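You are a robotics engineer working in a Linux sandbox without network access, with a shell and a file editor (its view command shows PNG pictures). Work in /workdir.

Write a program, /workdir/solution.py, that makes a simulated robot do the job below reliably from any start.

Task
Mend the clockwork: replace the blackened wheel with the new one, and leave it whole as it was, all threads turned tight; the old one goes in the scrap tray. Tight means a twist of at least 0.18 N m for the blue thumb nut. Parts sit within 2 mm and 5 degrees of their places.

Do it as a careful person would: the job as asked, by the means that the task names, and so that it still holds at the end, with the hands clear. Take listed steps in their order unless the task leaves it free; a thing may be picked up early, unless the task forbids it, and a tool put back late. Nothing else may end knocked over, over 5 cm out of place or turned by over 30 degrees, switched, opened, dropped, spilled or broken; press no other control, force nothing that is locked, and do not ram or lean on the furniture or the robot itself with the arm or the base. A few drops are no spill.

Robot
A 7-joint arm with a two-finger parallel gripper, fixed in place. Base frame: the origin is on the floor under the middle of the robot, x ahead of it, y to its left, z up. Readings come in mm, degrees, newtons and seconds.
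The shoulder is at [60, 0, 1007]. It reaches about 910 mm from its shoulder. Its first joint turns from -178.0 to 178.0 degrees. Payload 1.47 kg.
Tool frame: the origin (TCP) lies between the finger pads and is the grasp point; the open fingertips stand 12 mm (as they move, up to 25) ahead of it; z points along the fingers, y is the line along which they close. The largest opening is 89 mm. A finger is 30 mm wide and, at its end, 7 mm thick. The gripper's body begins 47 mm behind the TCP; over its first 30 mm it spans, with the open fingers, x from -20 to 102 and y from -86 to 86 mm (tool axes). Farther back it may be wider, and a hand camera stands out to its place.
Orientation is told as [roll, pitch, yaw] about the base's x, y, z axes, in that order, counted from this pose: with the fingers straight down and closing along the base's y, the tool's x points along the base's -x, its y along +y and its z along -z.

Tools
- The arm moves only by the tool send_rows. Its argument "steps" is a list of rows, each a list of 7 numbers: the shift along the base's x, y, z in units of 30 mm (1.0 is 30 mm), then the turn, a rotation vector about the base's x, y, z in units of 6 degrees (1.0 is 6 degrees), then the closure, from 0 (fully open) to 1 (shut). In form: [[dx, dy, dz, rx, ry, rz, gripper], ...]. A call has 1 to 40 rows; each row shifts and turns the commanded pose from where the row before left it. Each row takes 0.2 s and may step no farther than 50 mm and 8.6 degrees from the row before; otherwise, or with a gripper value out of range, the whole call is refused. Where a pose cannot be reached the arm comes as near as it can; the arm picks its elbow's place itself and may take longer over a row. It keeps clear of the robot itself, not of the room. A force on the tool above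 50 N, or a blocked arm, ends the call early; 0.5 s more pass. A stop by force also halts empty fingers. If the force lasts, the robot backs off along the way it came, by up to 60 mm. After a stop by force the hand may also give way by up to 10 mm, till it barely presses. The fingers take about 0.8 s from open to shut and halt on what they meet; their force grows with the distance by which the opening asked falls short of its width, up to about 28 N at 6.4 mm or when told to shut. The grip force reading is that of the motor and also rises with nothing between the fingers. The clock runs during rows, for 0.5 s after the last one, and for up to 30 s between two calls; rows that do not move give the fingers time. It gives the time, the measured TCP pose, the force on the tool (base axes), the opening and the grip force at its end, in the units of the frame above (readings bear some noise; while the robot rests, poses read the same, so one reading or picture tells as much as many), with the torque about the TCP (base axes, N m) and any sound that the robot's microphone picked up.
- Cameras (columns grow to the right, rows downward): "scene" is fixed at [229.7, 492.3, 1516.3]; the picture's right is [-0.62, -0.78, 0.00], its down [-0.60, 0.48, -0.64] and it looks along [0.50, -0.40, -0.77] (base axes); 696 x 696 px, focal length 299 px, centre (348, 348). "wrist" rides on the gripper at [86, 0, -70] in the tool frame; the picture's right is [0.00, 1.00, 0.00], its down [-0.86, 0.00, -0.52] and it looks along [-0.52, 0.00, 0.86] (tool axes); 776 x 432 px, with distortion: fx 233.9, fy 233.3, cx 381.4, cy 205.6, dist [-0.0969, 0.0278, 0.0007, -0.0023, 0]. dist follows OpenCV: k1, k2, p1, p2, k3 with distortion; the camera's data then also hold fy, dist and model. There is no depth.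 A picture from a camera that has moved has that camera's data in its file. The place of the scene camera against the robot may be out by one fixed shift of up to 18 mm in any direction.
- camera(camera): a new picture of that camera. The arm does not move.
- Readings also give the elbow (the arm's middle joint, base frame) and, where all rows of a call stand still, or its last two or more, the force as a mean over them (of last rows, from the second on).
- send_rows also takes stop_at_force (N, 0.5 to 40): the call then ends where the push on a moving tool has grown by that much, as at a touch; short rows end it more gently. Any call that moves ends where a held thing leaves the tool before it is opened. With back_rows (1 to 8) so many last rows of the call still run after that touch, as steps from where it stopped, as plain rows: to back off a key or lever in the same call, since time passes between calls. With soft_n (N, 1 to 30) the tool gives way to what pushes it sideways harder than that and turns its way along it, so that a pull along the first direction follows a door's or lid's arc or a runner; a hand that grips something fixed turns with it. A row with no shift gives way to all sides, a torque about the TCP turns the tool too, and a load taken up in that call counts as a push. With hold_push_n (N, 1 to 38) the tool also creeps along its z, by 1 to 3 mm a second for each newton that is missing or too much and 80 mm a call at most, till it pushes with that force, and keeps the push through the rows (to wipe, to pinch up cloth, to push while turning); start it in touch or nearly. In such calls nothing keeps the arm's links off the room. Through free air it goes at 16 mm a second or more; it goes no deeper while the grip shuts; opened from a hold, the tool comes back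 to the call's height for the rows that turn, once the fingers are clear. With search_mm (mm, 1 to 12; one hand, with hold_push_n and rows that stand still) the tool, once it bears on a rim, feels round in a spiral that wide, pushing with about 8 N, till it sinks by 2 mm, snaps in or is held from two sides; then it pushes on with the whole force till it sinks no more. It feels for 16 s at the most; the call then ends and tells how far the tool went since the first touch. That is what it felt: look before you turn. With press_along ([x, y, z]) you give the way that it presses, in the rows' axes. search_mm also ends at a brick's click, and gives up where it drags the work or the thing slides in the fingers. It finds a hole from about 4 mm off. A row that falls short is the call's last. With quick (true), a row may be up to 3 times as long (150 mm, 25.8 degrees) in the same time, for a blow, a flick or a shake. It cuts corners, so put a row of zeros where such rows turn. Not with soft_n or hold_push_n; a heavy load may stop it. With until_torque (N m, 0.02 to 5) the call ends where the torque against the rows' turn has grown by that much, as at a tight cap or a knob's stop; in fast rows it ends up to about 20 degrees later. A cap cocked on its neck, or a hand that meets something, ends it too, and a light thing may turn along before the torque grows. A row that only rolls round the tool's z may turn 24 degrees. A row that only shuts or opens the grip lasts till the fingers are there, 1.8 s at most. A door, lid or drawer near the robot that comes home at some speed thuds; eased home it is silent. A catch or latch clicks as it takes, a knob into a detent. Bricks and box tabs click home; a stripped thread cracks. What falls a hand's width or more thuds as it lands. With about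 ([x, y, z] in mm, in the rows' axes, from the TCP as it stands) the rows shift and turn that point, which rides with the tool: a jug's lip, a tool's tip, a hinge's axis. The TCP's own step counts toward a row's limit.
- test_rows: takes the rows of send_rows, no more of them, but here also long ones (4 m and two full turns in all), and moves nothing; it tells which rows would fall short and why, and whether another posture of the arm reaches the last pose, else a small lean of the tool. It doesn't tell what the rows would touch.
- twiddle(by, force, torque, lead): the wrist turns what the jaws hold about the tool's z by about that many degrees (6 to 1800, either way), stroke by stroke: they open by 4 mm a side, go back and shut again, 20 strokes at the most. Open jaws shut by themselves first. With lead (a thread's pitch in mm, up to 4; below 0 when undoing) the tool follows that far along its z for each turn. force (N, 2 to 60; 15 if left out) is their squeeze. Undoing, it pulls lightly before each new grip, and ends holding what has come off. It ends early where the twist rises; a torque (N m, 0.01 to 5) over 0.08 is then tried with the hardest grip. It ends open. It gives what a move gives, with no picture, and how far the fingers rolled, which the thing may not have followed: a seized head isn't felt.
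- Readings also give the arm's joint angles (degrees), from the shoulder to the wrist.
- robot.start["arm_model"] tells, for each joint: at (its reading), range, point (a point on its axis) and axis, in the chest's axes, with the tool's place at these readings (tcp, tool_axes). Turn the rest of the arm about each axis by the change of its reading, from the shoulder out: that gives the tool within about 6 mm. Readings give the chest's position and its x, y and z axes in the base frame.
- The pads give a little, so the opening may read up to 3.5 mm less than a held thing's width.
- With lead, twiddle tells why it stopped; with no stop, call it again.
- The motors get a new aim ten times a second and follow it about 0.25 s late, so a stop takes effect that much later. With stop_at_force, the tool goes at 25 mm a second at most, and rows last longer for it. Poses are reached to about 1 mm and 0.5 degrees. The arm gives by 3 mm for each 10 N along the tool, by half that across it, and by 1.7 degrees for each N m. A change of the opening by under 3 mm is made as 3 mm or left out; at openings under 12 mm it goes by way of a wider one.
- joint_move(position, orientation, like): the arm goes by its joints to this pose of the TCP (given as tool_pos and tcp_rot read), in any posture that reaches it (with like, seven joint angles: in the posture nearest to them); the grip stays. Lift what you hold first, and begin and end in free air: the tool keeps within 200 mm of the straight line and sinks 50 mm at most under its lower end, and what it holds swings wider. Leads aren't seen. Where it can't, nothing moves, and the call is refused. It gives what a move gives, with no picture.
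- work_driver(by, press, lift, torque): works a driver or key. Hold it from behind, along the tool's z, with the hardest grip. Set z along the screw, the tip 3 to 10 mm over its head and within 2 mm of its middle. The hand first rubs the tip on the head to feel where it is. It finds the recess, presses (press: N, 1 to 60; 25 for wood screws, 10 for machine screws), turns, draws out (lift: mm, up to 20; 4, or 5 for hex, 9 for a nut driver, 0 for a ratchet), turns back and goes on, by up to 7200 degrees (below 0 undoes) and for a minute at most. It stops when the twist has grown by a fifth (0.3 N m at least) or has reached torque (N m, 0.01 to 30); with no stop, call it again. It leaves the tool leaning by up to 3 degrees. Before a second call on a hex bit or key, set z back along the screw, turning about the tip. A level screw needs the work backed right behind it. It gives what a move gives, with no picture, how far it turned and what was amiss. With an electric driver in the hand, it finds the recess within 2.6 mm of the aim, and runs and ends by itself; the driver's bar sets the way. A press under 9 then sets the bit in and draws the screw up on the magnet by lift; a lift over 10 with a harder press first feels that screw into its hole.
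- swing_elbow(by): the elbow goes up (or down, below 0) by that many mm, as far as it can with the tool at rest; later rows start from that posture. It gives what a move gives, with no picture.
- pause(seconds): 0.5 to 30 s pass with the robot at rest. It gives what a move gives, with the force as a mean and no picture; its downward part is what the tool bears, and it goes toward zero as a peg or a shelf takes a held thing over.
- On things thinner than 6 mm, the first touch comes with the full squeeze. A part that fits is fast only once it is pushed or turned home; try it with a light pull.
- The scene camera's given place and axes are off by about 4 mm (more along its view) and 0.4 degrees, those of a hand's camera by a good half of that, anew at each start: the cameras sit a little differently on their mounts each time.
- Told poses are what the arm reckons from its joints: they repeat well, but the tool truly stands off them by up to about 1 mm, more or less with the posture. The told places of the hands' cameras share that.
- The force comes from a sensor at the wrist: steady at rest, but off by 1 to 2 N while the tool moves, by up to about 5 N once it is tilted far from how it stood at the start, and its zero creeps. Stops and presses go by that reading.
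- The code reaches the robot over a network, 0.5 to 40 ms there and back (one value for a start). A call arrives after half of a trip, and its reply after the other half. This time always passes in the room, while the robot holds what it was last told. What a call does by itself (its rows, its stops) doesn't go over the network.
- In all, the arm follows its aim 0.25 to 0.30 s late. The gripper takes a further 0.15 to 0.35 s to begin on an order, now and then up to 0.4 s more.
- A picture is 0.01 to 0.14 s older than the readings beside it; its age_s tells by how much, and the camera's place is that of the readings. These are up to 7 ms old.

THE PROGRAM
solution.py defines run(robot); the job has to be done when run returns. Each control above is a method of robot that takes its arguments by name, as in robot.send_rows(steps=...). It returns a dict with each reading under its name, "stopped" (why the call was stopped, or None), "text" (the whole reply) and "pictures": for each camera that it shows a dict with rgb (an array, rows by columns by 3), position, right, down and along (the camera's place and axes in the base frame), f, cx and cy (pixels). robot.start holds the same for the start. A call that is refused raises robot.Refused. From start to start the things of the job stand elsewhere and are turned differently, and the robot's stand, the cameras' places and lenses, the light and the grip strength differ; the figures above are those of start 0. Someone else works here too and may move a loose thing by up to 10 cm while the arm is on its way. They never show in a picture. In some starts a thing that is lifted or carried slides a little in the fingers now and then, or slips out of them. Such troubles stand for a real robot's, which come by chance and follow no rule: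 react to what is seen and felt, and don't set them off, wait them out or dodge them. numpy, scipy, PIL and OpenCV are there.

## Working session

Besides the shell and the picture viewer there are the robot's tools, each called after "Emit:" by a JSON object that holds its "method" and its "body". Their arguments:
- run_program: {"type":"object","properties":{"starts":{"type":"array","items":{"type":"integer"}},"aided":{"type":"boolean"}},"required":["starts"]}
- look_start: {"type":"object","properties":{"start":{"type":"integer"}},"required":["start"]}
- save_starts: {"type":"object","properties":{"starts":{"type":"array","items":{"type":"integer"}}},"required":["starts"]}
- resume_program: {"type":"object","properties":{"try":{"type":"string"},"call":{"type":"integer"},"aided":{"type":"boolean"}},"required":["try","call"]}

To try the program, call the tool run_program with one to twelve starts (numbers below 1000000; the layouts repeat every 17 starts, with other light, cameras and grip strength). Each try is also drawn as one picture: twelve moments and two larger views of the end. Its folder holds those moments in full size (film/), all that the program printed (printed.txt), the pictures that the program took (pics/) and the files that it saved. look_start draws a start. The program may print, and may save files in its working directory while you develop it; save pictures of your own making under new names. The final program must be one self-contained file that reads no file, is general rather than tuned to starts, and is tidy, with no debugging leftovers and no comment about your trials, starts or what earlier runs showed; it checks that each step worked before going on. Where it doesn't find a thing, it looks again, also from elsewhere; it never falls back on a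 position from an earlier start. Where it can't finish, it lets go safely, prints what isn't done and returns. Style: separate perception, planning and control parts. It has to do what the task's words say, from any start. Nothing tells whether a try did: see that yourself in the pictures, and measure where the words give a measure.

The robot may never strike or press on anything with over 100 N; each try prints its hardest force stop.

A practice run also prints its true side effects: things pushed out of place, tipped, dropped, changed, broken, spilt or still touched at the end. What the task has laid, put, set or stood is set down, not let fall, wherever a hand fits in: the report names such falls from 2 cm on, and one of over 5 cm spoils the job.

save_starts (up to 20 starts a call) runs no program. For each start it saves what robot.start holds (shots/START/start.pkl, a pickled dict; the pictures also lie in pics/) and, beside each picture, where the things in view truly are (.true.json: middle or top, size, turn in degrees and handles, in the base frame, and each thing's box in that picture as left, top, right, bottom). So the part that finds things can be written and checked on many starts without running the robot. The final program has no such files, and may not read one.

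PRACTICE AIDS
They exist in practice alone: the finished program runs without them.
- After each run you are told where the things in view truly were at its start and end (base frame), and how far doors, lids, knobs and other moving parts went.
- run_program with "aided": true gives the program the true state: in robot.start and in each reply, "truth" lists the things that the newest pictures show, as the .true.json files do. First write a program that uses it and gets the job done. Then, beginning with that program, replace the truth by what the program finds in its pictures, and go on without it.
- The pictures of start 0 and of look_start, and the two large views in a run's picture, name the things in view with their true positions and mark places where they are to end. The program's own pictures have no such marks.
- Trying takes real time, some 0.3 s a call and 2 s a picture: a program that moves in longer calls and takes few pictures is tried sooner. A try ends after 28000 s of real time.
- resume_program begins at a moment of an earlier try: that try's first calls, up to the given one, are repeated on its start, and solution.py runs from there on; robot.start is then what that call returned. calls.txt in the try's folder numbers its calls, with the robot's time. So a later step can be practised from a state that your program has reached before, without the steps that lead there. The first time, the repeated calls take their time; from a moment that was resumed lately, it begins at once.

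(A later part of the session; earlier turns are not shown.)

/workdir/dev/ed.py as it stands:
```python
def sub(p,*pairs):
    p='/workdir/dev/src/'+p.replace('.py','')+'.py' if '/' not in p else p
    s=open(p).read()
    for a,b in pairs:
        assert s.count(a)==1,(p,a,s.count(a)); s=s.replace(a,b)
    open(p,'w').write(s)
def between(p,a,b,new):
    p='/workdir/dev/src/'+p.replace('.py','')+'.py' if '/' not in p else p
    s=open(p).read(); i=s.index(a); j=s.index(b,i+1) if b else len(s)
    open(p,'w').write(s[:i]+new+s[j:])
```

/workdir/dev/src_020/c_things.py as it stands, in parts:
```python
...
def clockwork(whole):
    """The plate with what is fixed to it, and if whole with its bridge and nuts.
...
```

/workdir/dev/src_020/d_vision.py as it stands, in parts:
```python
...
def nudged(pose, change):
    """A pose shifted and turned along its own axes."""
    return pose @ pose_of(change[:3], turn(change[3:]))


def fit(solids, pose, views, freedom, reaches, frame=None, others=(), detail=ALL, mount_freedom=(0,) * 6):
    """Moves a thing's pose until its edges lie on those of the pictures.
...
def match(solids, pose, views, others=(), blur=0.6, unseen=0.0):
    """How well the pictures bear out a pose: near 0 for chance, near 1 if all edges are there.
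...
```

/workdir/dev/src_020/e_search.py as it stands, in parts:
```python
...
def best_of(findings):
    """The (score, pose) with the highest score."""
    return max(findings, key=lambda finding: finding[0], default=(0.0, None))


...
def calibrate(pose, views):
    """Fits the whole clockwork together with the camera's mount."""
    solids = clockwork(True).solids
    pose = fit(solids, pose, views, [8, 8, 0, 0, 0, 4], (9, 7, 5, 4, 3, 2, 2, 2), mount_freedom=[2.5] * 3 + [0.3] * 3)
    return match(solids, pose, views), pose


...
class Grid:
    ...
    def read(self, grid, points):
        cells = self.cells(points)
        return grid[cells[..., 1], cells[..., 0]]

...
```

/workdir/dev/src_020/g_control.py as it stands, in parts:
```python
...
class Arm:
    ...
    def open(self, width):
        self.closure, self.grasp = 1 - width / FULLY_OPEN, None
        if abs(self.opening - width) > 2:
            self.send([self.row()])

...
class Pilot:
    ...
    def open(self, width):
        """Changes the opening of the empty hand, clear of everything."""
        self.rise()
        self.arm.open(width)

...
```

```bash
cd /workdir; cat dev/t41.py dev/p2.sh dev/build.sh dev/rec.py dev/g.sh dev/ed.py dev/m_core.py
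```

```text
# calibration robustness: random starting errors
exec(open('/workdir/dev/m_core.py').read())
runs=[('020',s) for s in range(200,212)]+[('018',s) for s in (137,138,142,147,149,151,141,145,139,152,148,144)]
rng=np.random.default_rng(0)
for k,(r,s) in list(enumerate(runs))[int(sys.argv[1])::2]:
    m=np.zeros(6); V=[loadv(f'/workdir/runs/{r}_start{s}/v{i:03d}.pkl',m) for i in (3,4,5)]; T=clock_truth([v for v in V if tr(v,'clockwork plate')][0]); o=[]
    t0=time.time()
    for j in range(8):
        m[:]=0; p=nudged(T,[*rng.normal(0,4,2),0,0,0,rng.normal(0,1.2)]); sc,q=calibrate(p,V); o.append(sc)
    print('%2d'%k,r,s,np.round(o,2),m.round(1),'%.1fs'%((time.time()-t0)/8),flush=True)
#!/bin/bash
# run a test script in two halves
s=$1; shift; export OMP_NUM_THREADS=1 OPENBLAS_NUM_THREADS=1
python $s 0 "$@" > /tmp/a0 2>&1 & python $s 1 "$@" > /tmp/a1 2>&1; wait; sort -s -n -k1,1 /tmp/a0 /tmp/a1
#!/bin/bash
# build.sh [final | extra dev files...]
cd /workdir
if [ "$1" = final ]; then cat dev/src/*.py > solution.py; else cat dev/src/*.py "$@" dev/rec.py > solution.py; fi
python -m py_compile solution.py && python dev/names.py solution.py && wc -l solution.py


# ---- DEV recorder (not part of the final program) ----
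import pickle as _pk, time as _tm
_LOG = open('log.txt', 'w', buffering=1)
def log(*a): print(*a, file=_LOG)
class _Rec:
    def __init__(s, robot): s.r = robot; s.start = robot.start; s.Refused = robot.Refused; s.n = 0; s.k = 0; s.last = robot.start
    def __getattr__(s, name):
        def f(**kw):
            import sys
            st = []; fr = sys._getframe(1)
            while fr and len(st) < 3 and fr.f_code.co_name != '_run_code':
                if fr.f_code.co_name not in ('send', 'call', 'f', 'run', 'persist', '<module>', '_run_code', '<listcomp>', '<genexpr>', 'wrap'): st.append(fr.f_code.co_name)
                fr = fr.f_back
            who = '<'.join(st)
            s.k += 1
            r = getattr(s.r, name)(**kw)
            if name == 'camera':
                _TRUTH[:] = [r['truth']] if 'truth' in r else []
                d = dict(r); d['tag'] = who; d['pose'] = s.last['tool_pos'], s.last['tcp_rot'], s.last['opening']; d['mount'] = _MOUNT[0].copy() if _MOUNT else None
                _pk.dump(d, open('v%03d.pkl' % s.n, 'wb')); log('#%d' % s.k, 'SNAP', s.n, who); s.n += 1
            elif 'tool_pos' in r and name != 'test_rows':
                s.last = r
                log('#%d' % s.k, who, 't', r['time'], r['tool_pos'], r['tcp_rot'], 'F', r.get('mean force', r['force']), 'T', r['ft_torque'], 'op', r['opening'], r['finger_force'], 'j7', r['joint angles'][6], (r['stopped'] or '').replace('stopped in ', '').split(';')[0][:70], r.get('sound', ''))
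                if 'search_mm' in kw: log('    went', r.get('the tool went since the first touch'))
            else: log('#%d' % s.k, name, who, r.get('text', '')[:200])
            return r
        return f
_MOUNT = []; _TRUTH = []
_init = Arm.__init__
def _ini(self, robot): _init(self, robot); _MOUNT[:] = [self.mount]
Arm.__init__ = _ini
def _fmt(x):
    if isinstance(x, np.ndarray) and x.shape == (4, 4): return '%s y%.1f t%.1f' % (x[:3, 3].round(1), heading(x[:, 0]), tilt_of(x))
    if isinstance(x, (list, tuple)): return '(' + ', '.join(_fmt(y) for y in x[:6]) + ')'
    if isinstance(x, float): return '%.2f' % x
    return str(getattr(x, 'name', x))
def _trace(name):
    fn = globals()[name]
    def wrap(*a, **k):
        t0 = _tm.process_time(); r = fn(*a, **k)
        extra = ' HELD ' + _fmt(inverse(a[1].tool) @ r[1]) if name == 'in_hand' else ''
        T = [x for x in a if isinstance(x, Thing)]
        if T and name not in ('search', 'right_way_up') and _TRUTH:
            key = {'first': 'thumb nut', 'second': 'thumb nut', 'new': 'new wheel', 'scrap': 'scrap tray'}.get(T[0].name.split()[0], T[0].name.split()[0])
            c = [t for t in _TRUTH[0] if key in t['name'] and 'centre' in t]
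            if c:
                t = min(c, key=lambda t: np.linalg.norm(T[0].middle(r[1]) - t['centre'])); extra += ' ERR %s tilt %s' % ((T[0].middle(r[1]) - t['centre']).round(1), t['tilt'])
        log('   ', name, [x.name for x in a if isinstance(x, Thing)], _fmt(r), extra, '%.1fs' % (_tm.process_time() - t0)); return r
    globals()[name] = wrap
for _n in ('search', 'right_way_up', 'calibrate', 'track_clock', 'on_its_pin', 'in_hand', 'confirm'):
    if _n in globals(): _trace(_n)
_record = Scene.record
def _rec(self, thing, pose):
    _record(self, thing, pose); log('   RECORD', thing.name, _fmt(thing.pose), 'mid', thing.middle().round(1), 'mounted', thing.mounted, 'local', apply(inverse(self.clock.pose), thing.middle()).round(0), [(t['centre'], t['tilt']) for t in (_TRUTH[0] if _TRUTH else []) if 'centre' in t and {'first': 'thumb nut', 'second': 'thumb nut'}.get(thing.name.split()[0], thing.name.split()[0] + ' wheel' * (thing.period == 72)) in t['name']])
    log('   STATE', _pk.dumps([(x.name, x.pose, x.mounted, 0) for x in self.things()], 0).hex())
Scene.record = _rec
_look_from = Lookout.look_from
def _lf(self, thing, centre, side):
    r = _look_from(self, thing, centre, side); log('   LOOK', thing.name, centre.round(0), side, _fmt(r)); return r
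Lookout.look_from = _lf
_grip = Pilot.grip
def _gr(self, g):
    log('   GRASP', g.part.name, 'rough' * g.is_rough, 'w%.1f o%.1f flaw%.0f' % (g.width, g.opening, g.flaw), 'yaw %.0f lean %.0f' % attitude(g.tool), 'right %.0f left %.0f' % g.righting(), g.aim()[:3, 3].round(1)); return _grip(self, g)
Pilot.grip = _gr
_persist = Job.persist
def _pers(self, action, part, **k):
    log('STEP', action.__name__, getattr(part, 'name', ''))
    try: return _persist(self, action, part, **k)
    except Exception as e:
        if not isinstance(e, Unfinished):
            import traceback; traceback.print_exc(file=_LOG); _print('CRASH', repr(e))
        raise
Job.persist = _pers
_print = print
def print(*a, **k):
    _print(*a, **k)
    if 'file' not in k: _print('PRINT', *a, file=_LOG)
_run = run
def run(robot):
    try: _run(_Rec(robot))
    except Exception as e:
        import traceback; traceback.print_exc(file=_LOG); _print('CRASH', repr(e))
# g RUN START [from-pattern] : compact story of finds, grasps, setbacks
g(){ grep -n "STEP\|PRINT\|RECORD\|GRASP\|LOOK\|confirm\|right_way" /workdir/runs/$1_start$2/log.txt | cut -c1-${3:-210}; }
def sub(p,*pairs):
    p='/workdir/dev/src/'+p.replace('.py','')+'.py' if '/' not in p else p
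    s=open(p).read()
    for a,b in pairs:
        assert s.count(a)==1,(p,a,s.count(a)); s=s.replace(a,b)
    open(p,'w').write(s)
def between(p,a,b,new):
    p='/workdir/dev/src/'+p.replace('.py','')+'.py' if '/' not in p else p
    s=open(p).read(); i=s.index(a); j=s.index(b,i+1) if b else len(s)
    open(p,'w').write(s[:i]+new+s[j:])
import pickle,glob,sys,time,json,os
for _f in ('a_head','b_solids','c_things','d_vision','e_search','f_plan'):
    if os.path.exists(f'/workdir/dev/src/{_f}.py'): exec(compile(open(f'/workdir/dev/src/{_f}.py').read(),_f,'exec'))
def told_pose(pos,rpy): return pose_of(pos,Rotation.from_euler('xyz',rpy,degrees=True).as_matrix()@FINGERS_DOWN)
def loadv(f,mount):
    v=pickle.load(open(f,'rb')); w=View(v['pictures']['wrist'],told_pose(*v['pose'][:2]),v['pose'][2],mount); w.truth=v.get('truth',[]); w.tag=v.get('tag',''); w.name=f.split('runs/')[-1].replace('_start','/s').replace('.pkl',''); w.opening=v['pose'][2]; return w
def tr(v,name): return [t for t in v.truth if name in t['name']]
def overlay(v,items,centre=None,half=60,sc=4,label=None):
    im=cv2.resize(v.rgb[:,:,::-1],None,fx=sc,fy=sc,interpolation=cv2.INTER_CUBIC)
    for k,(solids,pose) in enumerate(items):
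        P,px,n=v.edges(solids,pose)
        for p in px: cv2.circle(im,tuple(np.round((p+0.5)*sc-0.5).astype(int).tolist()),1,[(0,255,0),(255,0,255),(255,255,0)][k%3],-1)
    if centre is not None:
        c=v.pixels(np.array([centre],float))[0] if len(centre)==3 else np.array(centre)
        im=cv2.getRectSubPix(im,(2*half*sc,2*half*sc),(float(round(c[0]*sc))-0.5,float(round(c[1]*sc))-0.5))
    cv2.putText(im,label or (v.name+' '+v.tag),(4,14),0,0.45,(0,255,0),1)
    return im
def ortho(v,pose,xr,yr,z,res):
    X,Y=np.meshgrid(np.arange(xr[0],xr[1],res)+res/2,np.arange(yr[1],yr[0],-res)-res/2)
    P=apply(pose,np.dstack([X,Y,np.full(X.shape,float(z))]))
    return cv2.remap(v.rgb[:,:,::-1].copy(),v.pixels(P),None,cv2.INTER_CUBIC)
def mont(ims,cols,out='/workdir/dev/m0.png'):
    ims=list(ims)
    while len(ims)%cols: ims.append(np.zeros_like(ims[0]))
    cv2.imwrite(out,np.vstack([np.hstack(ims[i:i+cols]) for i in range(0,len(ims),cols)]))
def clock_truth(v):
    t=tr(v,'clockwork plate')[0]; c=np.array(t['centre'],float); c[:2]-=30*direction(t['yaw']+90)[:2]
    return flat_pose(c[0],c[1],780,t['yaw'])
def parts():
    S=Scene(); return dict(new=S.new,black=S.old,copper=S.copper,silver=S.silver,nut=S.nuts[0],bridge=S.bridge)
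MM=pickle.load(open('/workdir/dev/mounts.pkl','rb')) if os.path.exists('/workdir/dev/mounts.pkl') else {}
def lv(r,s,i):
    f=f'/workdir/runs/{r}_start{s}/v{int(i):03d}.pkl'; v=pickle.load(open(f,'rb')); return loadv(f,v['mount'].copy())
def from_truth(thing,V,t):
    """best fit near the told centre with the told tilt"""
    best=[]
    for yaw in range(0,360,15):
        p=flat_pose(0,0,0,yaw)@pose_of(rotation=turn((0,t['tilt'],0))); p=shifted(p,np.array(t['centre'])-thing.middle(p))
        best.append((match(thing.solids,p,V,blur=2.0),p))
    return best_of(refine(thing,p,V,[2,2,2,5,5]) for _,p in sorted(best,key=lambda x:-x[0])[:5])
```

```bash
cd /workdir
cat > /tmp/e1.py <<'EOF'
exec(open('/workdir/dev/ed.py').read())
between('e_search','def calibrate(','def track_clock','''def calibrate(rough, views):
    """Fits the whole clockwork together with the camera's mount, from several starts round a rough pose."""
    solids, mount, fits = clockwork(True).solids, views[0].mount, []
    for x, y in product((-5, 0, 5), repeat=2):
        mount[:] = 0
        pose = fit(solids, nudged(rough, [x, y, 0, 0, 0, 0]), views, [8, 8, 0, 0, 0, 4], (9, 7, 5, 4, 3, 2, 2, 2),
                   mount_freedom=[2.5] * 3 + [0.3] * 3)
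        fits.append((match(solids, pose, views), pose, mount.copy()))
    score, pose, mount[:] = best_of(fits)
    return score, pose


''')
EOF
python /tmp/e1.py; time dev/p2.sh dev/t41.py
```

```text
 0 020 200 [0.75 0.75 0.75 0.75 0.75 0.75 0.75 0.75] [ 2.1 -2.3  4.2 -0.3 -0.2 -0.1] 2.7s
 1 020 201 [0.75 0.75 0.75 0.75 0.75 0.75 0.75 0.75] [-0.7 -0.4  2.4 -0.1  0.   0. ] 2.8s
 2 020 202 [0.77 0.77 0.77 0.77 0.77 0.77 0.77 0.77] [-1.2  0.6 -2.6 -0.1  0.1  0.2] 2.5s
 3 020 203 [0.75 0.75 0.75 0.75 0.75 0.75 0.75 0.75] [-0.8  0.5  6.4  0.1  0.1  0.1] 2.3s
 4 020 204 [0.74 0.74 0.74 0.74 0.74 0.74 0.74 0.74] [ 1.8 -0.4  6.1 -0.2  0.  -0.1] 2.5s
 5 020 205 [0.76 0.76 0.76 0.76 0.76 0.76 0.76 0.76] [ 2.5  2.6 -2.3 -0.3  0.1  0. ] 2.6s
 6 020 206 [0.76 0.76 0.76 0.76 0.76 0.76 0.76 0.76] [-1.3 -1.9  4.6  0.  -0.1 -0.1] 2.6s
 7 020 207 [0.78 0.78 0.78 0.78 0.78 0.78 0.78 0.78] [-0.3 -0.8  1.8 -0.  -0.1 -0.1] 2.7s
 8 020 208 [0.75 0.75 0.75 0.75 0.75 0.75 0.75 0.75] [ 1.9 -1.9  5.9  0.1 -0.1 -0.2] 2.8s
 9 020 209 [0.74 0.73 0.73 0.73 0.73 0.73 0.73 0.73] [-0.1  0.1  1.6 -0.2 -0.2 -0.2] 2.3s
10 020 210 [0.73 0.73 0.73 0.73 0.73 0.73 0.73 0.73] [-0.8 -0.5 -4.   0.2 -0.1 -0.1] 2.8s
11 020 211 [0.76 0.76 0.76 0.76 0.76 0.76 0.76 0.76] [-0.6 -0.8 -0.9  0.   0.1  0.1] 2.4s
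12 018 137 [0.74 0.74 0.74 0.74 0.74 0.74 0.74 0.74] [ 0.2 -1.   3.1 -0.2  0.1 -0.1] 2.6s
13 018 138 [0.75 0.75 0.75 0.75 0.75 0.75 0.75 0.75] [-2.5  0.7 -4.4  0.4 -0.2 -0.2] 2.5s
14 018 142 [0.76 0.76 0.76 0.76 0.76 0.76 0.76 0.76] [ 0.9  0.2  5.8 -0.1 -0.1 -0. ] 2.8s
15 018 147 [0.76 0.76 0.76 0.76 0.76 0.76 0.76 0.76] [ 0.2  0.4  0.7 -0.3  0.2 -0. ] 3.2s
16 018 149 [0.75 0.75 0.75 0.75 0.75 0.75 0.75 0.75] [-0.4 -1.4 -0.1 -0.2  0.1  0. ] 3.1s
17 018 151 [0.76 0.76 0.76 0.76 0.76 0.76 0.76 0.76] [ 2.4  1.   1.2 -0.   0.2 -0.1] 3.4s
18 018 141 [0.75 0.23 0.75 0.75 0.75 0.75 0.75 0.75] [ 1.3  0.9  2.4 -0.   0.1  0. ] 2.9s
19 018 145 [0.79 0.28 0.79 0.79 0.79 0.79 0.79 0.14] [ 2.   0.1 -3.4 -0.4 -0.4 -0.3] 2.9s
20 018 139 [0.79 0.79 0.79 0.79 0.79 0.79 0.79 0.79] [ 1.5 -1.7 -3.2 -0.2 -0.  -0.1] 3.1s
21 018 152 [0.75 0.75 0.43 0.75 0.75 0.75 0.5  0.75] [ 2.9 -1.4  1.5 -0.1 -0.3 -0.3] 3.0s
22 018 148 [0.76 0.76 0.76 0.76 0.76 0.76 0.76 0.76] [ 0.4 -2.8 -0.1 -0.3  0.1  0. ] 3.8s
23 018 144 [0.76 0.76 0.76 0.76 0.76 0.76 0.76 0.76] [-0.1  2.7  2.9 -0.4 -0.  -0.1] 3.9s
real	4m35.486s
user	8m38.016s
sys	0m0.472s
```

```bash
cd /workdir; cat > /tmp/e1.py <<'EOF'
exec(open('/workdir/dev/ed.py').read())
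sub('e_search',('''    for x, y in product((-5, 0, 5), repeat=2):
        mount[:] = 0
''','''    for x, y in sorted(product(range(-10, 11, 5), repeat=2), key=np.linalg.norm):
        if len(fits) >= 9 and best_of(fits)[0] > 0.65:
            break
        mount[:] = 0
'''))
EOF
python /tmp/e1.py; . dev/g.sh; for s in 202 203 207; do echo == $s; grep -n "PRINT\|GRASP" runs/020_start$s/log.txt | cut -c1-170 | grep -B1 "PRINT Setback" | grep -v "^--" | grep -v "slipped" | head -40; done; cat dev/x_drop.py
```

```text
== 202
132:   GRASP second thumb nut  w25.0 o37.0 flaw0 yaw -13 lean 0 right -0 left 0 [755.7  23.1 872.2]
290:   GRASP bridge  w16.0 o28.0 flaw0 yaw -19 lean 0 right -0 left 0 [686.7  46.1 863.5]
395:   GRASP silver wheel  w11.5 o23.5 flaw0 yaw -19 lean 0 right -0 left 0 [716.9  35.7 853.4]
596:   GRASP silver wheel  w11.5 o23.5 flaw0 yaw -45 lean 0 right -0 left 0 [587.8 322.8 827.4]
733:   GRASP bridge  w15.8 o27.8 flaw0 yaw -40 lean 0 right -0 left 0 [723.5 215.2 806.3]
838:   GRASP first thumb nut  w25.0 o37.0 flaw0 yaw -12 lean 0 right -0 left 0 [643.6 340.3 806.9]
885:   GRASP first thumb nut rough w24.9 o36.9 flaw19 yaw -60 lean 14 right -56 left 110 [577.  144.6 809.4]
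902:PRINT Setback: the spot for the first thumb nut is not clear.
1077:   GRASP second thumb nut  w25.0 o37.0 flaw0 yaw -30 lean 0 right -0 left 0 [538.7 361.7 806.9]
1113:   GRASP second thumb nut rough w21.1 o33.1 flaw78 yaw -232 lean -42 right -0 left 110 [641.6 177.1 825.2]
1118:PRINT Setback: the fingers missed the second thumb nut.
1145:   GRASP second thumb nut rough w18.3 o24.3 flaw75 yaw -189 lean -42 right 0 left 72 [636.  169.1 826. ]
1148:PRINT Setback: the fingers did not get down to the second thumb nut.
1175:   GRASP second thumb nut rough w21.6 o30.6 flaw77 yaw -54 lean -42 right 0 left 61 [660.3 152.8 826.3]
1178:PRINT Setback: the fingers did not get down to the second thumb nut.
== 203
68:   GRASP first thumb nut  w25.0 o37.0 flaw0 yaw 2 lean 0 right 0 left 0 [595.8 163.5 872. ]
195:   GRASP second thumb nut  w25.0 o37.0 flaw0 yaw -4 lean 0 right 0 left 0 [735.3 126.5 872.7]
295:   GRASP second thumb nut rough w24.9 o33.9 flaw69 yaw -70 lean 0 right -56 left 88 [727.1 167.3 843.8]
297:PRINT Setback: the fingers did not get down to the second thumb nut.
361:   GRASP bridge  w16.0 o28.0 flaw0 yaw -15 lean 0 right -0 left 0 [665.4 145.8 863.6]
433:   GRASP silver wheel  w11.5 o23.5 flaw0 yaw -15 lean 0 right 0 left 0 [695.6 136.  853.8]
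481:   GRASP silver wheel rough w40.6 o52.6 flaw15 yaw -129 lean 0 right -56 left 67 [709.5 170.4 837.2]
495:PRINT Setback: the spot for the silver wheel is not clear.
533:   GRASP copper wheel  w11.5 o23.5 flaw0 yaw -15 lean 0 right 0 left 0 [664.9 144.4 848.4]
732:   GRASP copper wheel  w11.5 o23.5 flaw0 yaw -32 lean 0 right -0 left 0 [645.5 353.8 822.1]
921:   GRASP silver wheel rough w41.0 o53.0 flaw10 yaw -97 lean 0 right -54 left 0 [697.8  54.7 812.2]
1240:   GRASP second thumb nut rough w24.8 o33.8 flaw16 yaw -31 lean 28 right -56 left 6 [566.3 345.8 810.4]
1330:   GRASP second thumb nut rough w24.8 o36.8 flaw10 yaw -58 lean 28 right -56 left 6 [637.  315.2 811. ]
1343:PRINT Setback: the spot for the second thumb nut is not clear.
== 207
65:   GRASP first thumb nut  w25.0 o37.0 flaw0 yaw -11 lean 0 right 0 left 0 [500.8  34.2 871.9]
228:   GRASP second thumb nut  w25.0 o37.0 flaw0 yaw -15 lean 0 right 0 left 0 [641.    1.2 871.9]
392:   GRASP bridge  w16.0 o28.0 flaw0 yaw -14 lean 0 right 0 left 0 [570.2  18.3 863.5]
557:   GRASP new wheel  w11.5 o23.5 flaw0 yaw -39 lean 0 right -0 left 0 [522.9 253.6 822.1]
634:   GRASP copper wheel  w11.5 o23.5 flaw0 yaw -45 lean 0 right -0 left 0 [565.3 171.6 822.1]
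721:   GRASP copper wheel rough w46.5 o58.5 flaw11 yaw -220 lean 28 right -56 left 9 [566.8 179.9 816.3]
737:PRINT Setback: the spot for the copper wheel is not clear.
878:   GRASP first thumb nut  w25.0 o37.0 flaw0 yaw -30 lean 0 right -0 left 0 [492.6 182.  806.9]
926:   GRASP first thumb nut rough w24.8 o36.8 flaw19 yaw -15 lean 14 right -56 left 110 [468.1 105.4 809.2]
938:PRINT Setback: the spot for the first thumb nut is not clear.
1133:   GRASP first thumb nut rough w24.9 o36.9 flaw19 yaw -30 lean 14 right -56 left 110 [620.4 189.1 809.4]
1165:PRINT Setback: the first thumb nut will not stand up.
1342:   GRASP second thumb nut  w25.0 o37.0 flaw0 yaw -15 lean 0 right -0 left 0 [702.1  43.2 806.9]
1394:PRINT Setback: something is in the hand's way.
1426:   GRASP second thumb nut rough w24.9 o33.9 flaw21 yaw -210 lean -56 right -56 left 0 [680.9 -79.5 799.8]
1428:PRINT Setback: the fingers did not get down to the second thumb nut.
1458:PRINT Setback: something is in the hand's way.
1490:   GRASP second thumb nut rough w24.8 o33.8 flaw21 yaw -270 lean -56 right -56 left 0 [694.3 -72.7 799.8]
1492:PRINT Setback: the fingers did not get down to the second thumb nut.

# ---- DEV: let parts fall on purpose; DEV_TRUTH: find them by the true state and store 9 views ----
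import os as _os
DEV_P, DEV_CLOCK = 0.6, 0.55
_KEY = lambda t: {'first': 'thumb nut', 'second': 'thumb nut', 'new': 'new wheel', 'scrap': 'scrap tray'}.get(t.name.split()[0], t.name.split()[0])
_D = dict(done=set(), job=None, rng=None)
_job_init = Job.__init__
def _ji(self, robot):
    _job_init(self, robot); _D['job'] = self
    _D['rng'] = np.random.default_rng(int(robot.start['pictures']['wrist']['rgb'].astype(np.int64).sum()) % 100000)
Job.__init__ = _ji
_persist0 = Job.persist
def _p0(self, action, part, **k):
    _D['key'] = (action.__name__, getattr(part, 'name', '')); return _persist0(self, action, part, **k)
Job.persist = _p0
_move = Arm.move
def _dev_move(self, goal):
    job, rng = _D['job'], _D['rng']
    poses = flight([self.pose, goal], 12)
    if self.load and _D['key'] not in _D['done'] and np.linalg.norm((goal - self.pose)[:2, 3]) > 60:
        _D['done'].add(_D['key'])
        if rng.random() < DEV_P:
            local = np.array([apply(inverse(job.scene.clock.pose), p[:3, 3]) for p in poses])
            over = np.flatnonzero((np.abs(local[:, 0]) < 95) & (np.abs(local[:, 1] - 30) < 73))
            k = int(rng.choice(over)) if len(over) and rng.random() < DEV_CLOCK else int(rng.integers(len(poses)))
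            k = max(k - 2, 0); part, g = self.load, self.grasp; rows = self.rows(poses)[:min(k + 4, 40)]
            for r in rows[k:]: r[6] = 1 - (g.width + 14) / FULLY_OPEN
            self.grasp, self.closure = None, rows[-1][6]
            self.send(rows); part.pose = self.pose @ g.held
            raise Setback(f"the {part.name} slipped out of the fingers (DEV)")
    return _move(self, goal)
Arm.move = _dev_move
```

```bash
cd /workdir; sed -n 885,905p runs/020_start202/log.txt | cut -c1-250; echo; sed -n 481,497p runs/020_start203/log.txt | cut -c1-250; echo; sed -n 1330,1345p runs/020_start203/log.txt | cut -c1-250; echo; sed -n 721,739p runs/020_start207/log.txt | cut -c1-250; echo;  sed -n 926,940p runs/020_start207/log.txt | cut -c1-250
```

```text
   GRASP first thumb nut rough w24.9 o36.9 flaw19 yaw -60 lean 14 right -56 left 110 [577.  144.6 809.4]
#706 settle<grip<_gr t 1359.3 [576.8, 144.1, 829.2] [0.0, -14.0, -60.5] F [-0.6, 0.3, -0.1] T [-0.01, -0.07, 0.05] op 36.7 0.2 j7 -70.6  
#707 feel<grip<_gr t 1360.9 [577.3, 145.3, 809.2] [0.0, -13.9, -60.0] F [-0.7, 0.4, -0.1] T [-0.02, -0.09, 0.05] op 36.7 0.1 j7 -69.0  
#708 settle<grip<_gr t 1361.6 [576.7, 144.0, 809.1] [0.0, -14.0, -60.1] F [-0.7, 0.2, -0.2] T [0.0, -0.09, 0.06] op 36.7 0.0 j7 -69.1  
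#709 settle<grip<_gr t 1362.4 [577.2, 145.2, 809.4] [0.0, -14.0, -60.1] F [-0.9, 0.3, 0.0] T [-0.01, -0.12, 0.06] op 36.7 0.1 j7 -69.0  
#710 settle<grip<_gr t 1363.2 [576.8, 143.8, 809.3] [0.0, -14.0, -60.1] F [-0.9, 0.1, -0.3] T [0.02, -0.11, 0.06] op 36.7 0.0 j7 -69.1  
#711 settle<grip<_gr t 1364.0 [577.3, 145.4, 809.5] [0.0, -14.0, -60.1] F [-0.9, 0.5, 0.0] T [-0.04, -0.12, 0.05] op 36.7 0.0 j7 -69.0  
#712 settle<grip<_gr t 1364.7 [576.7, 143.9, 809.3] [0.0, -14.0, -60.1] F [-0.7, 0.1, -0.2] T [0.01, -0.08, 0.05] op 36.7 0.1 j7 -69.1  
#713 shut<grip<_gr t 1366.1 [576.7, 144.0, 809.3] [0.0, -14.0, -60.1] F [-0.76, 0.37, 0.0] T [-0.04, -0.08, 0.05] op 24.9 28.0 j7 -69.1  
#714 test_rows can_reach<first_in_reach<set_down every row is in reach
#715 feel<rise<travel t 1375.3 [577.0, 144.6, 899.1] [0.0, -13.9, -60.0] F [-0.8, 0.2, -0.2] T [0.01, -0.1, 0.05] op 24.9 28.0 j7 -77.9  
#716 test_rows can_reach<travel<approach every row is in reach
#717 move<_dev_move<travel t 1378.1 [653.7, 202.4, 899.4] [-0.6, 55.9, -60.5] F [-0.1, 0.8, 0.0] T [-0.08, -0.02, 0.08] op 24.9 27.9 j7 -104.6  
#718 feel<approach<set_down t 1381.2 [654.4, 202.4, 837.5] [0.3, 55.8, -59.9] F [0.0, 1.1, 0.2] T [-0.13, -0.02, 0.1] op 24.9 28.0 j7 -108.8  
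#719 SNAP 99 look<set_down<park
#720 feel<set_down<park t 1383.0 [653.9, 201.5, 823.7] [0.4, 55.7, -59.4] F [3.0, 1.8, 0.4] T [-0.18, 0.0, 0.43] op 24.9 28.2 j7 -109.9 row 6: the force on the tool changed by as much as was asked 
#721 SNAP 100 look<is_down_to<set_down
PRINT Setback: the spot for the first thumb nut is not clear.
#722 test_rows can_reach<first_in_reach<set_down every row is in reach
#723 feel<rise<travel t 1390.6 [654.1, 202.2, 897.4] [-0.5, 55.9, -60.3] F [0.0, 0.9, 0.1] T [-0.1, -0.02, 0.08] op 24.9 28.1 j7 -105.2  
#724 test_rows can_reach<travel<approach every row is in reach

   GRASP silver wheel rough w40.6 o52.6 flaw15 yaw -129 lean 0 right -56 left 67 [709.5 170.4 837.2]
#394 settle<grip<_gr t 727.5 [709.8, 171.0, 877.0] [0.1, 0.1, -129.3] F [0.5, -0.3, 0.4] T [0.01, 0.07, 0.01] op 52.8 0.1 j7 -31.3  
#395 feel<grip<_gr t 730.0 [709.2, 170.3, 836.4] [0.1, 0.1, -129.3] F [0.2, 0.1, -0.3] T [-0.05, 0.04, 0.0] op 52.8 0.1 j7 -31.0  
#396 settle<grip<_gr t 730.8 [710.0, 169.5, 837.4] [0.1, 0.1, -129.3] F [0.0, -0.3, -0.4] T [0.02, 0.01, 0.0] op 52.8 0.1 j7 -31.1  
#397 settle<grip<_gr t 731.5 [709.2, 170.4, 837.3] [0.1, 0.1, -129.3] F [0.1, 0.1, -0.1] T [-0.03, 0.02, 0.01] op 52.8 0.1 j7 -31.1  
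#398 shut<grip<_gr t 733.4 [709.6, 170.3, 836.6] [-0.2, -0.2, -129.3] F [0.07, -0.06, -0.19] T [0.0, 0.02, 0.01] op 40.3 27.3 j7 -31.1  
#399 test_rows can_reach<first_in_reach<set_down every row is in reach
#400 feel<rise<travel t 740.2 [709.2, 170.5, 901.5] [-0.2, -0.2, -129.3] F [0.2, 0.1, -0.8] T [-0.02, 0.04, 0.0] op 40.3 27.4 j7 -31.7  
#401 test_rows can_reach<travel<approach every row is in reach
#402 move<_dev_move<travel t 743.6 [570.9, 256.2, 902.8] [0.6, 55.8, -44.5] F [0.2, -0.4, -0.7] T [0.03, 0.05, -0.03] op 40.3 28.2 j7 -114.9  
#403 feel<approach<set_down t 747.0 [569.3, 254.6, 836.2] [-0.5, 56.1, -45.4] F [0.3, -0.5, -0.5] T [0.01, 0.0, -0.04] op 40.3 28.0 j7 -118.3  
#404 SNAP 48 look<set_down<park
#405 feel<set_down<park t 747.9 [569.5, 254.3, 835.8] [0.4, 56.2, -44.6] F [0.3, -0.7, -0.7] T [0.03, 0.03, -0.05] op 40.3 28.1 j7 -118.8 row 2: the force on the tool changed by as much as was asked 
#406 SNAP 49 look<is_down_to<set_down
PRINT Setback: the spot for the silver wheel is not clear.
#407 test_rows can_reach<first_in_reach<set_down every row is in reach
#408 feel<rise<travel t 755.2 [569.5, 254.7, 897.5] [0.4, 56.2, -44.7] F [0.0, -0.2, -0.7] T [0.01, 0.02, -0.04] op 40.3 27.7 j7 -115.4  

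   GRASP second thumb nut rough w24.8 o36.8 flaw10 yaw -58 lean 28 right -56 left 6 [637.  315.2 811. ]
#1079 settle<grip<_gr t 2068.5 [637.0, 316.1, 843.6] [-0.1, -28.0, -57.8] F [0.1, 0.1, -0.9] T [-0.08, -0.04, 0.0] op 37.1 0.1 j7 -59.2  
#1080 feel<grip<_gr t 2070.9 [637.0, 315.1, 811.0] [0.4, -27.8, -58.0] F [0.0, -0.1, -0.8] T [-0.05, -0.03, 0.01] op 37.1 0.0 j7 -57.0  
#1081 settle<grip<_gr t 2071.6 [637.2, 314.8, 811.0] [-0.2, -28.0, -58.3] F [0.0, -0.1, -0.7] T [-0.03, -0.02, 0.02] op 37.1 0.1 j7 -57.2  
#1082 shut<grip<_gr t 2072.9 [637.2, 314.8, 811.1] [-0.2, -28.0, -58.3] F [0.06, -0.27, -0.61] T [-0.03, -0.01, 0.01] op 25.9 27.3 j7 -57.2  
#1083 test_rows can_reach<first_in_reach<set_down every row is in reach
#1084 feel<rise<travel t 2080.4 [637.1, 315.5, 901.7] [-0.1, -28.0, -58.3] F [0.0, -0.1, -1.3] T [-0.06, -0.03, 0.0] op 25.9 28.3 j7 -62.7  
#1085 test_rows can_reach<travel<approach every row is in reach
#1086 move<_dev_move<travel t 2083.4 [675.0, 291.4, 900.9] [0.3, 55.9, -89.8] F [-0.7, -0.3, -0.8] T [0.07, -0.06, -0.1] op 25.9 28.0 j7 -68.9  
#1087 feel<approach<set_down t 2086.6 [676.1, 290.9, 835.0] [-0.4, 56.0, -90.4] F [-0.5, -0.3, -1.0] T [0.07, -0.05, -0.07] op 25.9 28.2 j7 -72.2  
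#1088 SNAP 158 look<set_down<park
#1089 feel<set_down<park t 2087.9 [677.1, 290.7, 827.7] [-0.5, 56.0, -90.5] F [-0.5, -0.5, -0.7] T [0.05, -0.04, -0.06] op 25.9 28.0 j7 -72.8 row 4: the force on the tool changed by as much as was asked 
#1090 SNAP 159 look<is_down_to<set_down
PRINT Setback: the spot for the second thumb nut is not clear.
#1091 test_rows can_reach<first_in_reach<set_down every row is in reach
#1092 feel<rise<travel t 2093.9 [677.1, 290.9, 896.1] [0.8, 56.1, -89.4] F [-0.4, -0.6, -1.2] T [0.12, -0.05, -0.06] op 25.9 28.3 j7 -69.4  

   GRASP copper wheel rough w46.5 o58.5 flaw11 yaw -220 lean 28 right -56 left 9 [566.8 179.9 816.3]
#582 settle<grip<_gr t 1077.4 [566.5, 180.9, 865.8] [-0.2, -28.2, 140.3] F [0.3, 0.4, 0.0] T [-0.06, -0.01, 0.01] op 58.8 0.1 j7 37.9  
#583 settle<grip<_gr t 1078.2 [565.9, 178.9, 864.4] [-0.1, -28.3, 140.2] F [0.2, 0.1, 0.2] T [-0.02, -0.03, -0.01] op 58.8 0.1 j7 37.7  
#584 settle<grip<_gr t 1079.0 [566.4, 180.4, 866.0] [0.1, -27.8, 140.1] F [0.1, -0.2, 0.1] T [0.02, -0.03, -0.02] op 58.8 0.1 j7 38.2  
#585 settle<grip<_gr t 1079.8 [567.7, 179.6, 864.6] [0.2, -27.8, 140.1] F [0.1, 0.6, -0.2] T [-0.08, -0.02, 0.02] op 58.8 0.0 j7 38.1  
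#586 settle<grip<_gr t 1080.6 [566.6, 180.1, 865.7] [-0.2, -28.2, 140.8] F [0.2, 0.2, 0.1] T [-0.03, -0.02, 0.0] op 58.8 0.1 j7 37.6  
#587 feel<grip<_gr t 1083.8 [566.5, 180.0, 815.8] [0.2, -27.9, 140.1] F [0.4, 0.5, 0.4] T [-0.09, -0.01, 0.02] op 58.8 0.0 j7 35.9  
#588 shut<grip<_gr t 1085.6 [566.3, 179.9, 815.8] [0.2, -27.9, 140.1] F [0.23, 0.22, 0.19] T [-0.04, -0.02, 0.0] op 45.6 27.3 j7 35.8  
#589 test_rows can_reach<first_in_reach<set_down every row is in reach
#590 feel<rise<travel t 1092.7 [566.3, 180.0, 904.3] [0.1, -27.8, 140.1] F [0.2, 0.4, -0.4] T [-0.08, -0.03, 0.0] op 45.6 27.6 j7 40.3  
#591 test_rows can_reach<travel<approach every row is in reach
#592 move<_dev_move<travel t 1097.7 [556.0, 179.8, 904.4] [-0.3, 56.0, -90.1] F [-0.2, 0.6, -0.9] T [0.02, -0.13, -0.01] op 45.6 27.4 j7 -129.7  
#593 feel<approach<set_down t 1101.1 [556.2, 180.2, 837.7] [-0.4, 56.1, -90.2] F [0.3, 0.4, -1.2] T [0.05, -0.11, 0.03] op 45.6 28.1 j7 -137.6  
#594 SNAP 78 look<set_down<park
#595 feel<set_down<park t 1102.3 [556.5, 180.4, 834.7] [0.7, 55.7, -89.3] F [0.0, 0.5, -0.9] T [0.03, -0.12, 0.01] op 45.6 27.6 j7 -138.4 row 3: the force on the tool changed by as much as was asked 
#596 SNAP 79 look<is_down_to<set_down
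PRINT Setback: the spot for the copper wheel is not clear.
#597 test_rows can_reach<first_in_reach<set_down every row is in reach
#598 feel<rise<travel t 1108.0 [555.7, 179.8, 899.9] [-0.3, 56.0, -90.2] F [0.3, 0.3, -1.1] T [0.05, -0.1, 0.04] op 45.6 28.1 j7 -130.4  

   GRASP first thumb nut rough w24.8 o36.8 flaw19 yaw -15 lean 14 right -56 left 110 [468.1 105.4 809.2]
#742 feel<grip<_gr t 1349.3 [469.0, 105.3, 808.9] [0.0, -13.8, -15.0] F [0.2, 0.3, -0.5] T [-0.06, -0.01, -0.02] op 36.8 0.0 j7 -129.5  
#743 settle<grip<_gr t 1350.1 [467.8, 105.6, 809.9] [0.0, -13.9, -15.0] F [0.3, 0.4, -0.3] T [-0.07, 0.01, -0.01] op 36.8 0.0 j7 -129.5  
#744 shut<grip<_gr t 1351.5 [467.8, 105.6, 809.8] [0.3, -14.3, -15.6] F [0.19, 0.28, -0.16] T [-0.05, 0.0, -0.01] op 26.0 28.1 j7 -128.4  
#745 test_rows can_reach<first_in_reach<set_down every row is in reach
#746 feel<rise<travel t 1358.8 [468.0, 106.1, 900.1] [-0.4, -14.2, -15.5] F [-0.1, 0.0, -0.8] T [-0.01, -0.05, 0.0] op 26.0 28.0 j7 -138.3  
#747 test_rows can_reach<travel<approach every row is in reach
#748 move<_dev_move<travel t 1362.0 [488.7, 158.6, 900.3] [0.6, 56.0, -74.8] F [-0.1, 0.3, -1.0] T [0.03, -0.08, 0.0] op 26.0 27.8 j7 -137.4  
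#749 feel<approach<set_down t 1365.2 [490.6, 160.0, 836.2] [-0.2, 55.9, -74.8] F [0.3, 0.4, -0.8] T [-0.01, -0.05, 0.05] op 26.0 28.3 j7 -143.2  
#750 SNAP 102 look<set_down<park
#751 feel<set_down<park t 1366.5 [490.4, 159.8, 830.6] [-0.2, 55.8, -74.8] F [0.5, 0.3, -0.2] T [-0.05, -0.07, 0.07] op 26.0 27.5 j7 -143.7 row 3: the force on the tool changed by as much as was asked 
#752 SNAP 103 look<is_down_to<set_down
PRINT Setback: the spot for the first thumb nut is not clear.
#753 test_rows can_reach<first_in_reach<set_down every row is in reach
#754 feel<rise<travel t 1374.8 [489.5, 159.8, 896.4] [0.5, 56.3, -74.7] F [0.0, 0.4, -1.1] T [0.05, -0.07, 0.01] op 26.0 27.8 j7 -137.7  
```

```bash
cd /workdir; sed -n 1380,1395p runs/020_start207/log.txt | cut -c1-250 | grep -v STATE; echo; sed -n 1418,1429p runs/020_start207/log.txt | cut -c1-250| grep -v STATE; echo; sed -n 1448,1459p runs/020_start207/log.txt | cut -c1-250| grep -v STATE; echo; sed -n 1482,1493p runs/020_start207/log.txt | cut -c1-250| grep -v STATE; sed -n 1500,1560p runs/020_start207/log.txt | cut -c1-250| grep  "RECORD\|GRASP\|PRINT"
```

```text
    track_clock [] (0.80, [569.1  17.8 778.6] y-13.5 t0.0)  0.3s
    on_its_pin ['second thumb nut'] (0.12, [639.1   1.  844.2] y-13.4 t0.0)  ERR [-56.9  91.   64.7] tilt 0 0.2s
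    search ['second thumb nut'] ((0.83, [695.4 -89.6 780. ] y-0.0 t0.0), (0.83, [695.4 -89.6 780. ] y-0.0 t0.0), (0.83, [695.4 -89.6 780. ] y-0.0 t0.0), (0.83, [695.4 -89.6 780. ] y-163.7 t0.0), (0.83, [695.4 -89.6 780. ] y-65.5 t0.0), (0.83, [695.4 
    right_way_up ['second thumb nut'] [695.3 -89.8 780. ] y-0.1 t0.0  0.0s
   LOOK second thumb nut [695. -91. 786.] 130 (0.69, [695.3 -89.8 780. ] y-0.1 t0.0)
   RECORD second thumb nut [695.3 -89.8 780. ] y-0.1 t0.0 mid [695.3 -89.8 786.5] mounted False local [148. -75.   8.] [([500.0, 34.0, 851.0], 0), ([696.0, -90.0, 786.0], 0)]
#1111 test_rows can_reach<first_in_reach<pick_up every row is in reach
#1112 open<open<pick_up t 1966.0 [664.3, -201.2, 904.8] [-0.2, 0.0, -158.2] F [-0.08, 0.35, -0.06] T [-0.07, -0.04, -0.01] op 30.4 0.1 j7 -41.8  
#1113 test_rows can_reach<travel<approach every row is in reach
#1114 move<_dev_move<travel t 1967.6 [549.7, -162.8, 905.3] [0.1, -0.1, -158.3] F [0.2, 0.4, 0.2] T [-0.05, 0.01, -0.02] op 30.4 0.1 j7 -40.9  
#1115 move<_dev_move<travel t 1970.6 [568.1, -61.0, 896.3] [0.1, -0.2, 120.0] F [0.1, 0.2, -0.1] T [-0.04, -0.01, 0.0] op 30.4 0.0 j7 51.5  
#1116 move<_dev_move<travel t 1973.0 [686.8, -74.4, 896.5] [0.1, 56.1, 120.0] F [-0.2, 0.3, -0.2] T [-0.14, -0.04, 0.03] op 30.4 0.1 j7 118.1  
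#1117 feel<approach<pick_up t 1976.1 [686.6, -74.3, 844.7] [0.1, 55.9, 120.0] F [-0.3, 0.0, 0.0] T [-0.1, -0.02, 0.06] op 30.4 0.0 j7 124.0 row 13: the force on the tool changed by as much as was asked 
PRINT Setback: something is in the hand's way.
#1118 wait<_p0<_pers t 1977.6 [686.6, -74.2, 844.9] [0.1, 56.0, 120.0] F [-0.24, 0.19, 0.11] T [-0.07, 0.01, 0.04] op 30.4 0.1 j7 124.1  

#1134 open<open<pick_up t 2002.5 [664.6, -199.3, 904.5] [0.3, -0.1, -158.0] F [0.01, 0.32, -0.26] T [-0.04, -0.02, -0.03] op 34.0 0.0 j7 -46.0  
#1135 test_rows can_reach<travel<approach every row is in reach
#1136 move<_dev_move<travel t 2004.0 [550.3, -162.2, 904.7] [-0.1, -0.1, -157.9] F [0.2, 0.2, -0.2] T [-0.03, 0.03, -0.02] op 34.0 0.1 j7 -44.0  
#1137 move<_dev_move<travel t 2006.0 [562.4, -64.1, 896.1] [0.0, -0.1, 149.4] F [-0.1, 0.2, -0.3] T [-0.04, -0.03, -0.02] op 34.0 0.1 j7 19.8  
#1138 move<_dev_move<travel t 2008.3 [679.2, -79.2, 896.7] [0.6, 56.1, 150.8] F [-0.5, 0.6, -0.6] T [-0.14, -0.16, -0.01] op 34.0 0.0 j7 98.2  
#1139 feel<approach<pick_up t 2011.7 [680.9, -80.3, 828.0] [-0.1, 56.3, 150.0] F [-0.5, 0.4, -0.5] T [-0.12, -0.16, 0.03] op 34.0 0.2 j7 100.0  
#1140 SNAP 154 look<check<pick_up
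    confirm ['second thumb nut'] (0.70, [695.7 -89.8 780. ] y-0.2 t0.0)  ERR [-0.3  0.2  0.5] tilt 0 0.0s
   GRASP second thumb nut rough w24.9 o33.9 flaw21 yaw -210 lean -56 right -56 left 0 [680.9 -79.5 799.8]
#1141 feel<grip<_gr t 2013.2 [680.4, -80.9, 824.0] [-0.5, 56.1, 149.5] F [-0.3, -1.2, -0.1] T [-0.05, -0.15, 0.07] op 34.0 0.0 j7 99.6 row 4: the force on the tool changed by as much as was asked 
PRINT Setback: the fingers did not get down to the second thumb nut.
#1142 wait<_p0<_pers t 2014.7 [681.1, -79.7, 824.6] [-0.1, 55.6, 149.9] F [0.05, -1.35, 0.45] T [0.03, -0.1, 0.04] op 34.0 0.1 j7 99.5  

   LOOK second thumb nut [696. -90. 786.] 70 (0.71, [695.2 -90.  780. ] y-0.2 t0.0)
   RECORD second thumb nut [695.2 -90.  780. ] y-0.2 t0.0 mid [695.2 -90.  786.5] mounted False local [148. -75.   8.] [([500.0, 34.0, 851.0], 0), ([696.0, -90.0, 786.0], 0)]
#1157 test_rows can_reach<first_in_reach<pick_up every row is in reach
#1158 open<open<pick_up t 2040.9 [664.2, -199.7, 904.8] [0.2, -0.2, -157.7] F [0.07, 0.07, -0.16] T [-0.03, -0.03, -0.02] op 30.4 0.0 j7 -46.5  
#1159 test_rows can_reach<travel<approach every row is in reach
#1160 move<_dev_move<travel t 2042.5 [550.8, -161.7, 905.6] [0.2, -0.1, -157.7] F [0.2, 0.1, -0.2] T [-0.03, 0.01, -0.02] op 30.4 0.1 j7 -44.0  
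#1161 move<_dev_move<travel t 2045.4 [566.9, -60.8, 895.6] [0.0, 0.1, 120.0] F [0.1, 0.2, -0.3] T [-0.04, -0.01, -0.02] op 30.4 0.1 j7 48.9  
#1162 move<_dev_move<travel t 2047.7 [686.8, -74.3, 896.3] [-0.2, 55.9, 119.8] F [-0.3, 0.2, -0.7] T [-0.17, -0.06, 0.04] op 30.4 0.1 j7 112.3  
#1163 feel<approach<pick_up t 2050.8 [686.1, -74.7, 844.4] [-0.1, 55.8, 119.9] F [-0.1, 0.0, 0.0] T [-0.09, -0.02, 0.03] op 30.4 0.0 j7 118.0 row 13: the force on the tool changed by as much as was asked 
PRINT Setback: something is in the hand's way.
#1164 wait<_p0<_pers t 2052.3 [686.2, -74.6, 844.6] [-0.2, 55.9, 119.8] F [-0.3, 0.24, -0.08] T [-0.12, -0.02, 0.03] op 30.4 0.1 j7 118.1  

#1180 open<open<pick_up t 2077.7 [663.4, -199.6, 904.7] [-0.1, 0.0, -158.1] F [-0.13, 0.07, -0.19] T [-0.03, -0.02, -0.03] op 34.4 0.0 j7 -49.9  
#1181 test_rows can_reach<travel<approach every row is in reach
#1182 move<_dev_move<travel t 2079.3 [549.9, -161.9, 905.0] [0.1, -0.2, -158.1] F [-0.2, 0.2, -0.4] T [-0.04, -0.06, -0.03] op 34.4 0.0 j7 -46.8  
#1183 move<_dev_move<travel t 2082.9 [573.7, -58.8, 896.4] [-0.1, -0.2, 89.9] F [0.3, 0.0, 0.1] T [-0.02, 0.02, -0.02] op 34.4 0.1 j7 72.8  
#1184 move<_dev_move<travel t 2085.2 [693.6, -71.6, 895.5] [0.6, 56.1, 90.5] F [-0.5, -0.1, 0.0] T [-0.1, -0.02, 0.07] op 34.4 0.1 j7 101.9  
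#1185 feel<approach<pick_up t 2088.6 [693.7, -72.2, 828.5] [-0.2, 55.9, 89.7] F [-0.2, -0.1, 0.3] T [-0.06, 0.01, 0.04] op 34.4 0.0 j7 106.3  
#1186 SNAP 161 look<check<pick_up
    confirm ['second thumb nut'] (0.78, [695.8 -90.7 780. ] y-0.2 t0.0)  ERR [-0.2 -0.7  0.5] tilt 0 0.1s
   GRASP second thumb nut rough w24.8 o33.8 flaw21 yaw -270 lean -56 right -56 left 0 [694.3 -72.7 799.8]
#1187 feel<grip<_gr t 2090.0 [694.1, -72.0, 825.1] [-0.1, 55.7, 89.9] F [-0.5, -0.1, 0.3] T [-0.09, -0.01, 0.07] op 34.4 0.0 j7 106.4 row 4: the force on the tool changed by as much as was asked 
PRINT Setback: the fingers did not get down to the second thumb nut.
#1188 wait<_p0<_pers t 2091.5 [694.2, -72.2, 825.2] [-0.2, 55.9, 89.8] F [-0.08, -0.11, 0.72] T [-0.03, 0.03, 0.01] op 34.4 0.0 j7 106.5  
   RECORD second thumb nut [695.3 -90.1 780. ] y-0.1 t0.0 mid [695.3 -90.1 786.5] mounted False local [148. -76.   8.] [([500.0, 34.0, 851.0], 0), ([696.0, -90.0, 786.0], 0)]
   GRASP second thumb nut rough w24.9 o33.9 flaw42 yaw -360 lean 28 right 28 left 0 [680.9 -88.5 808.2]
```

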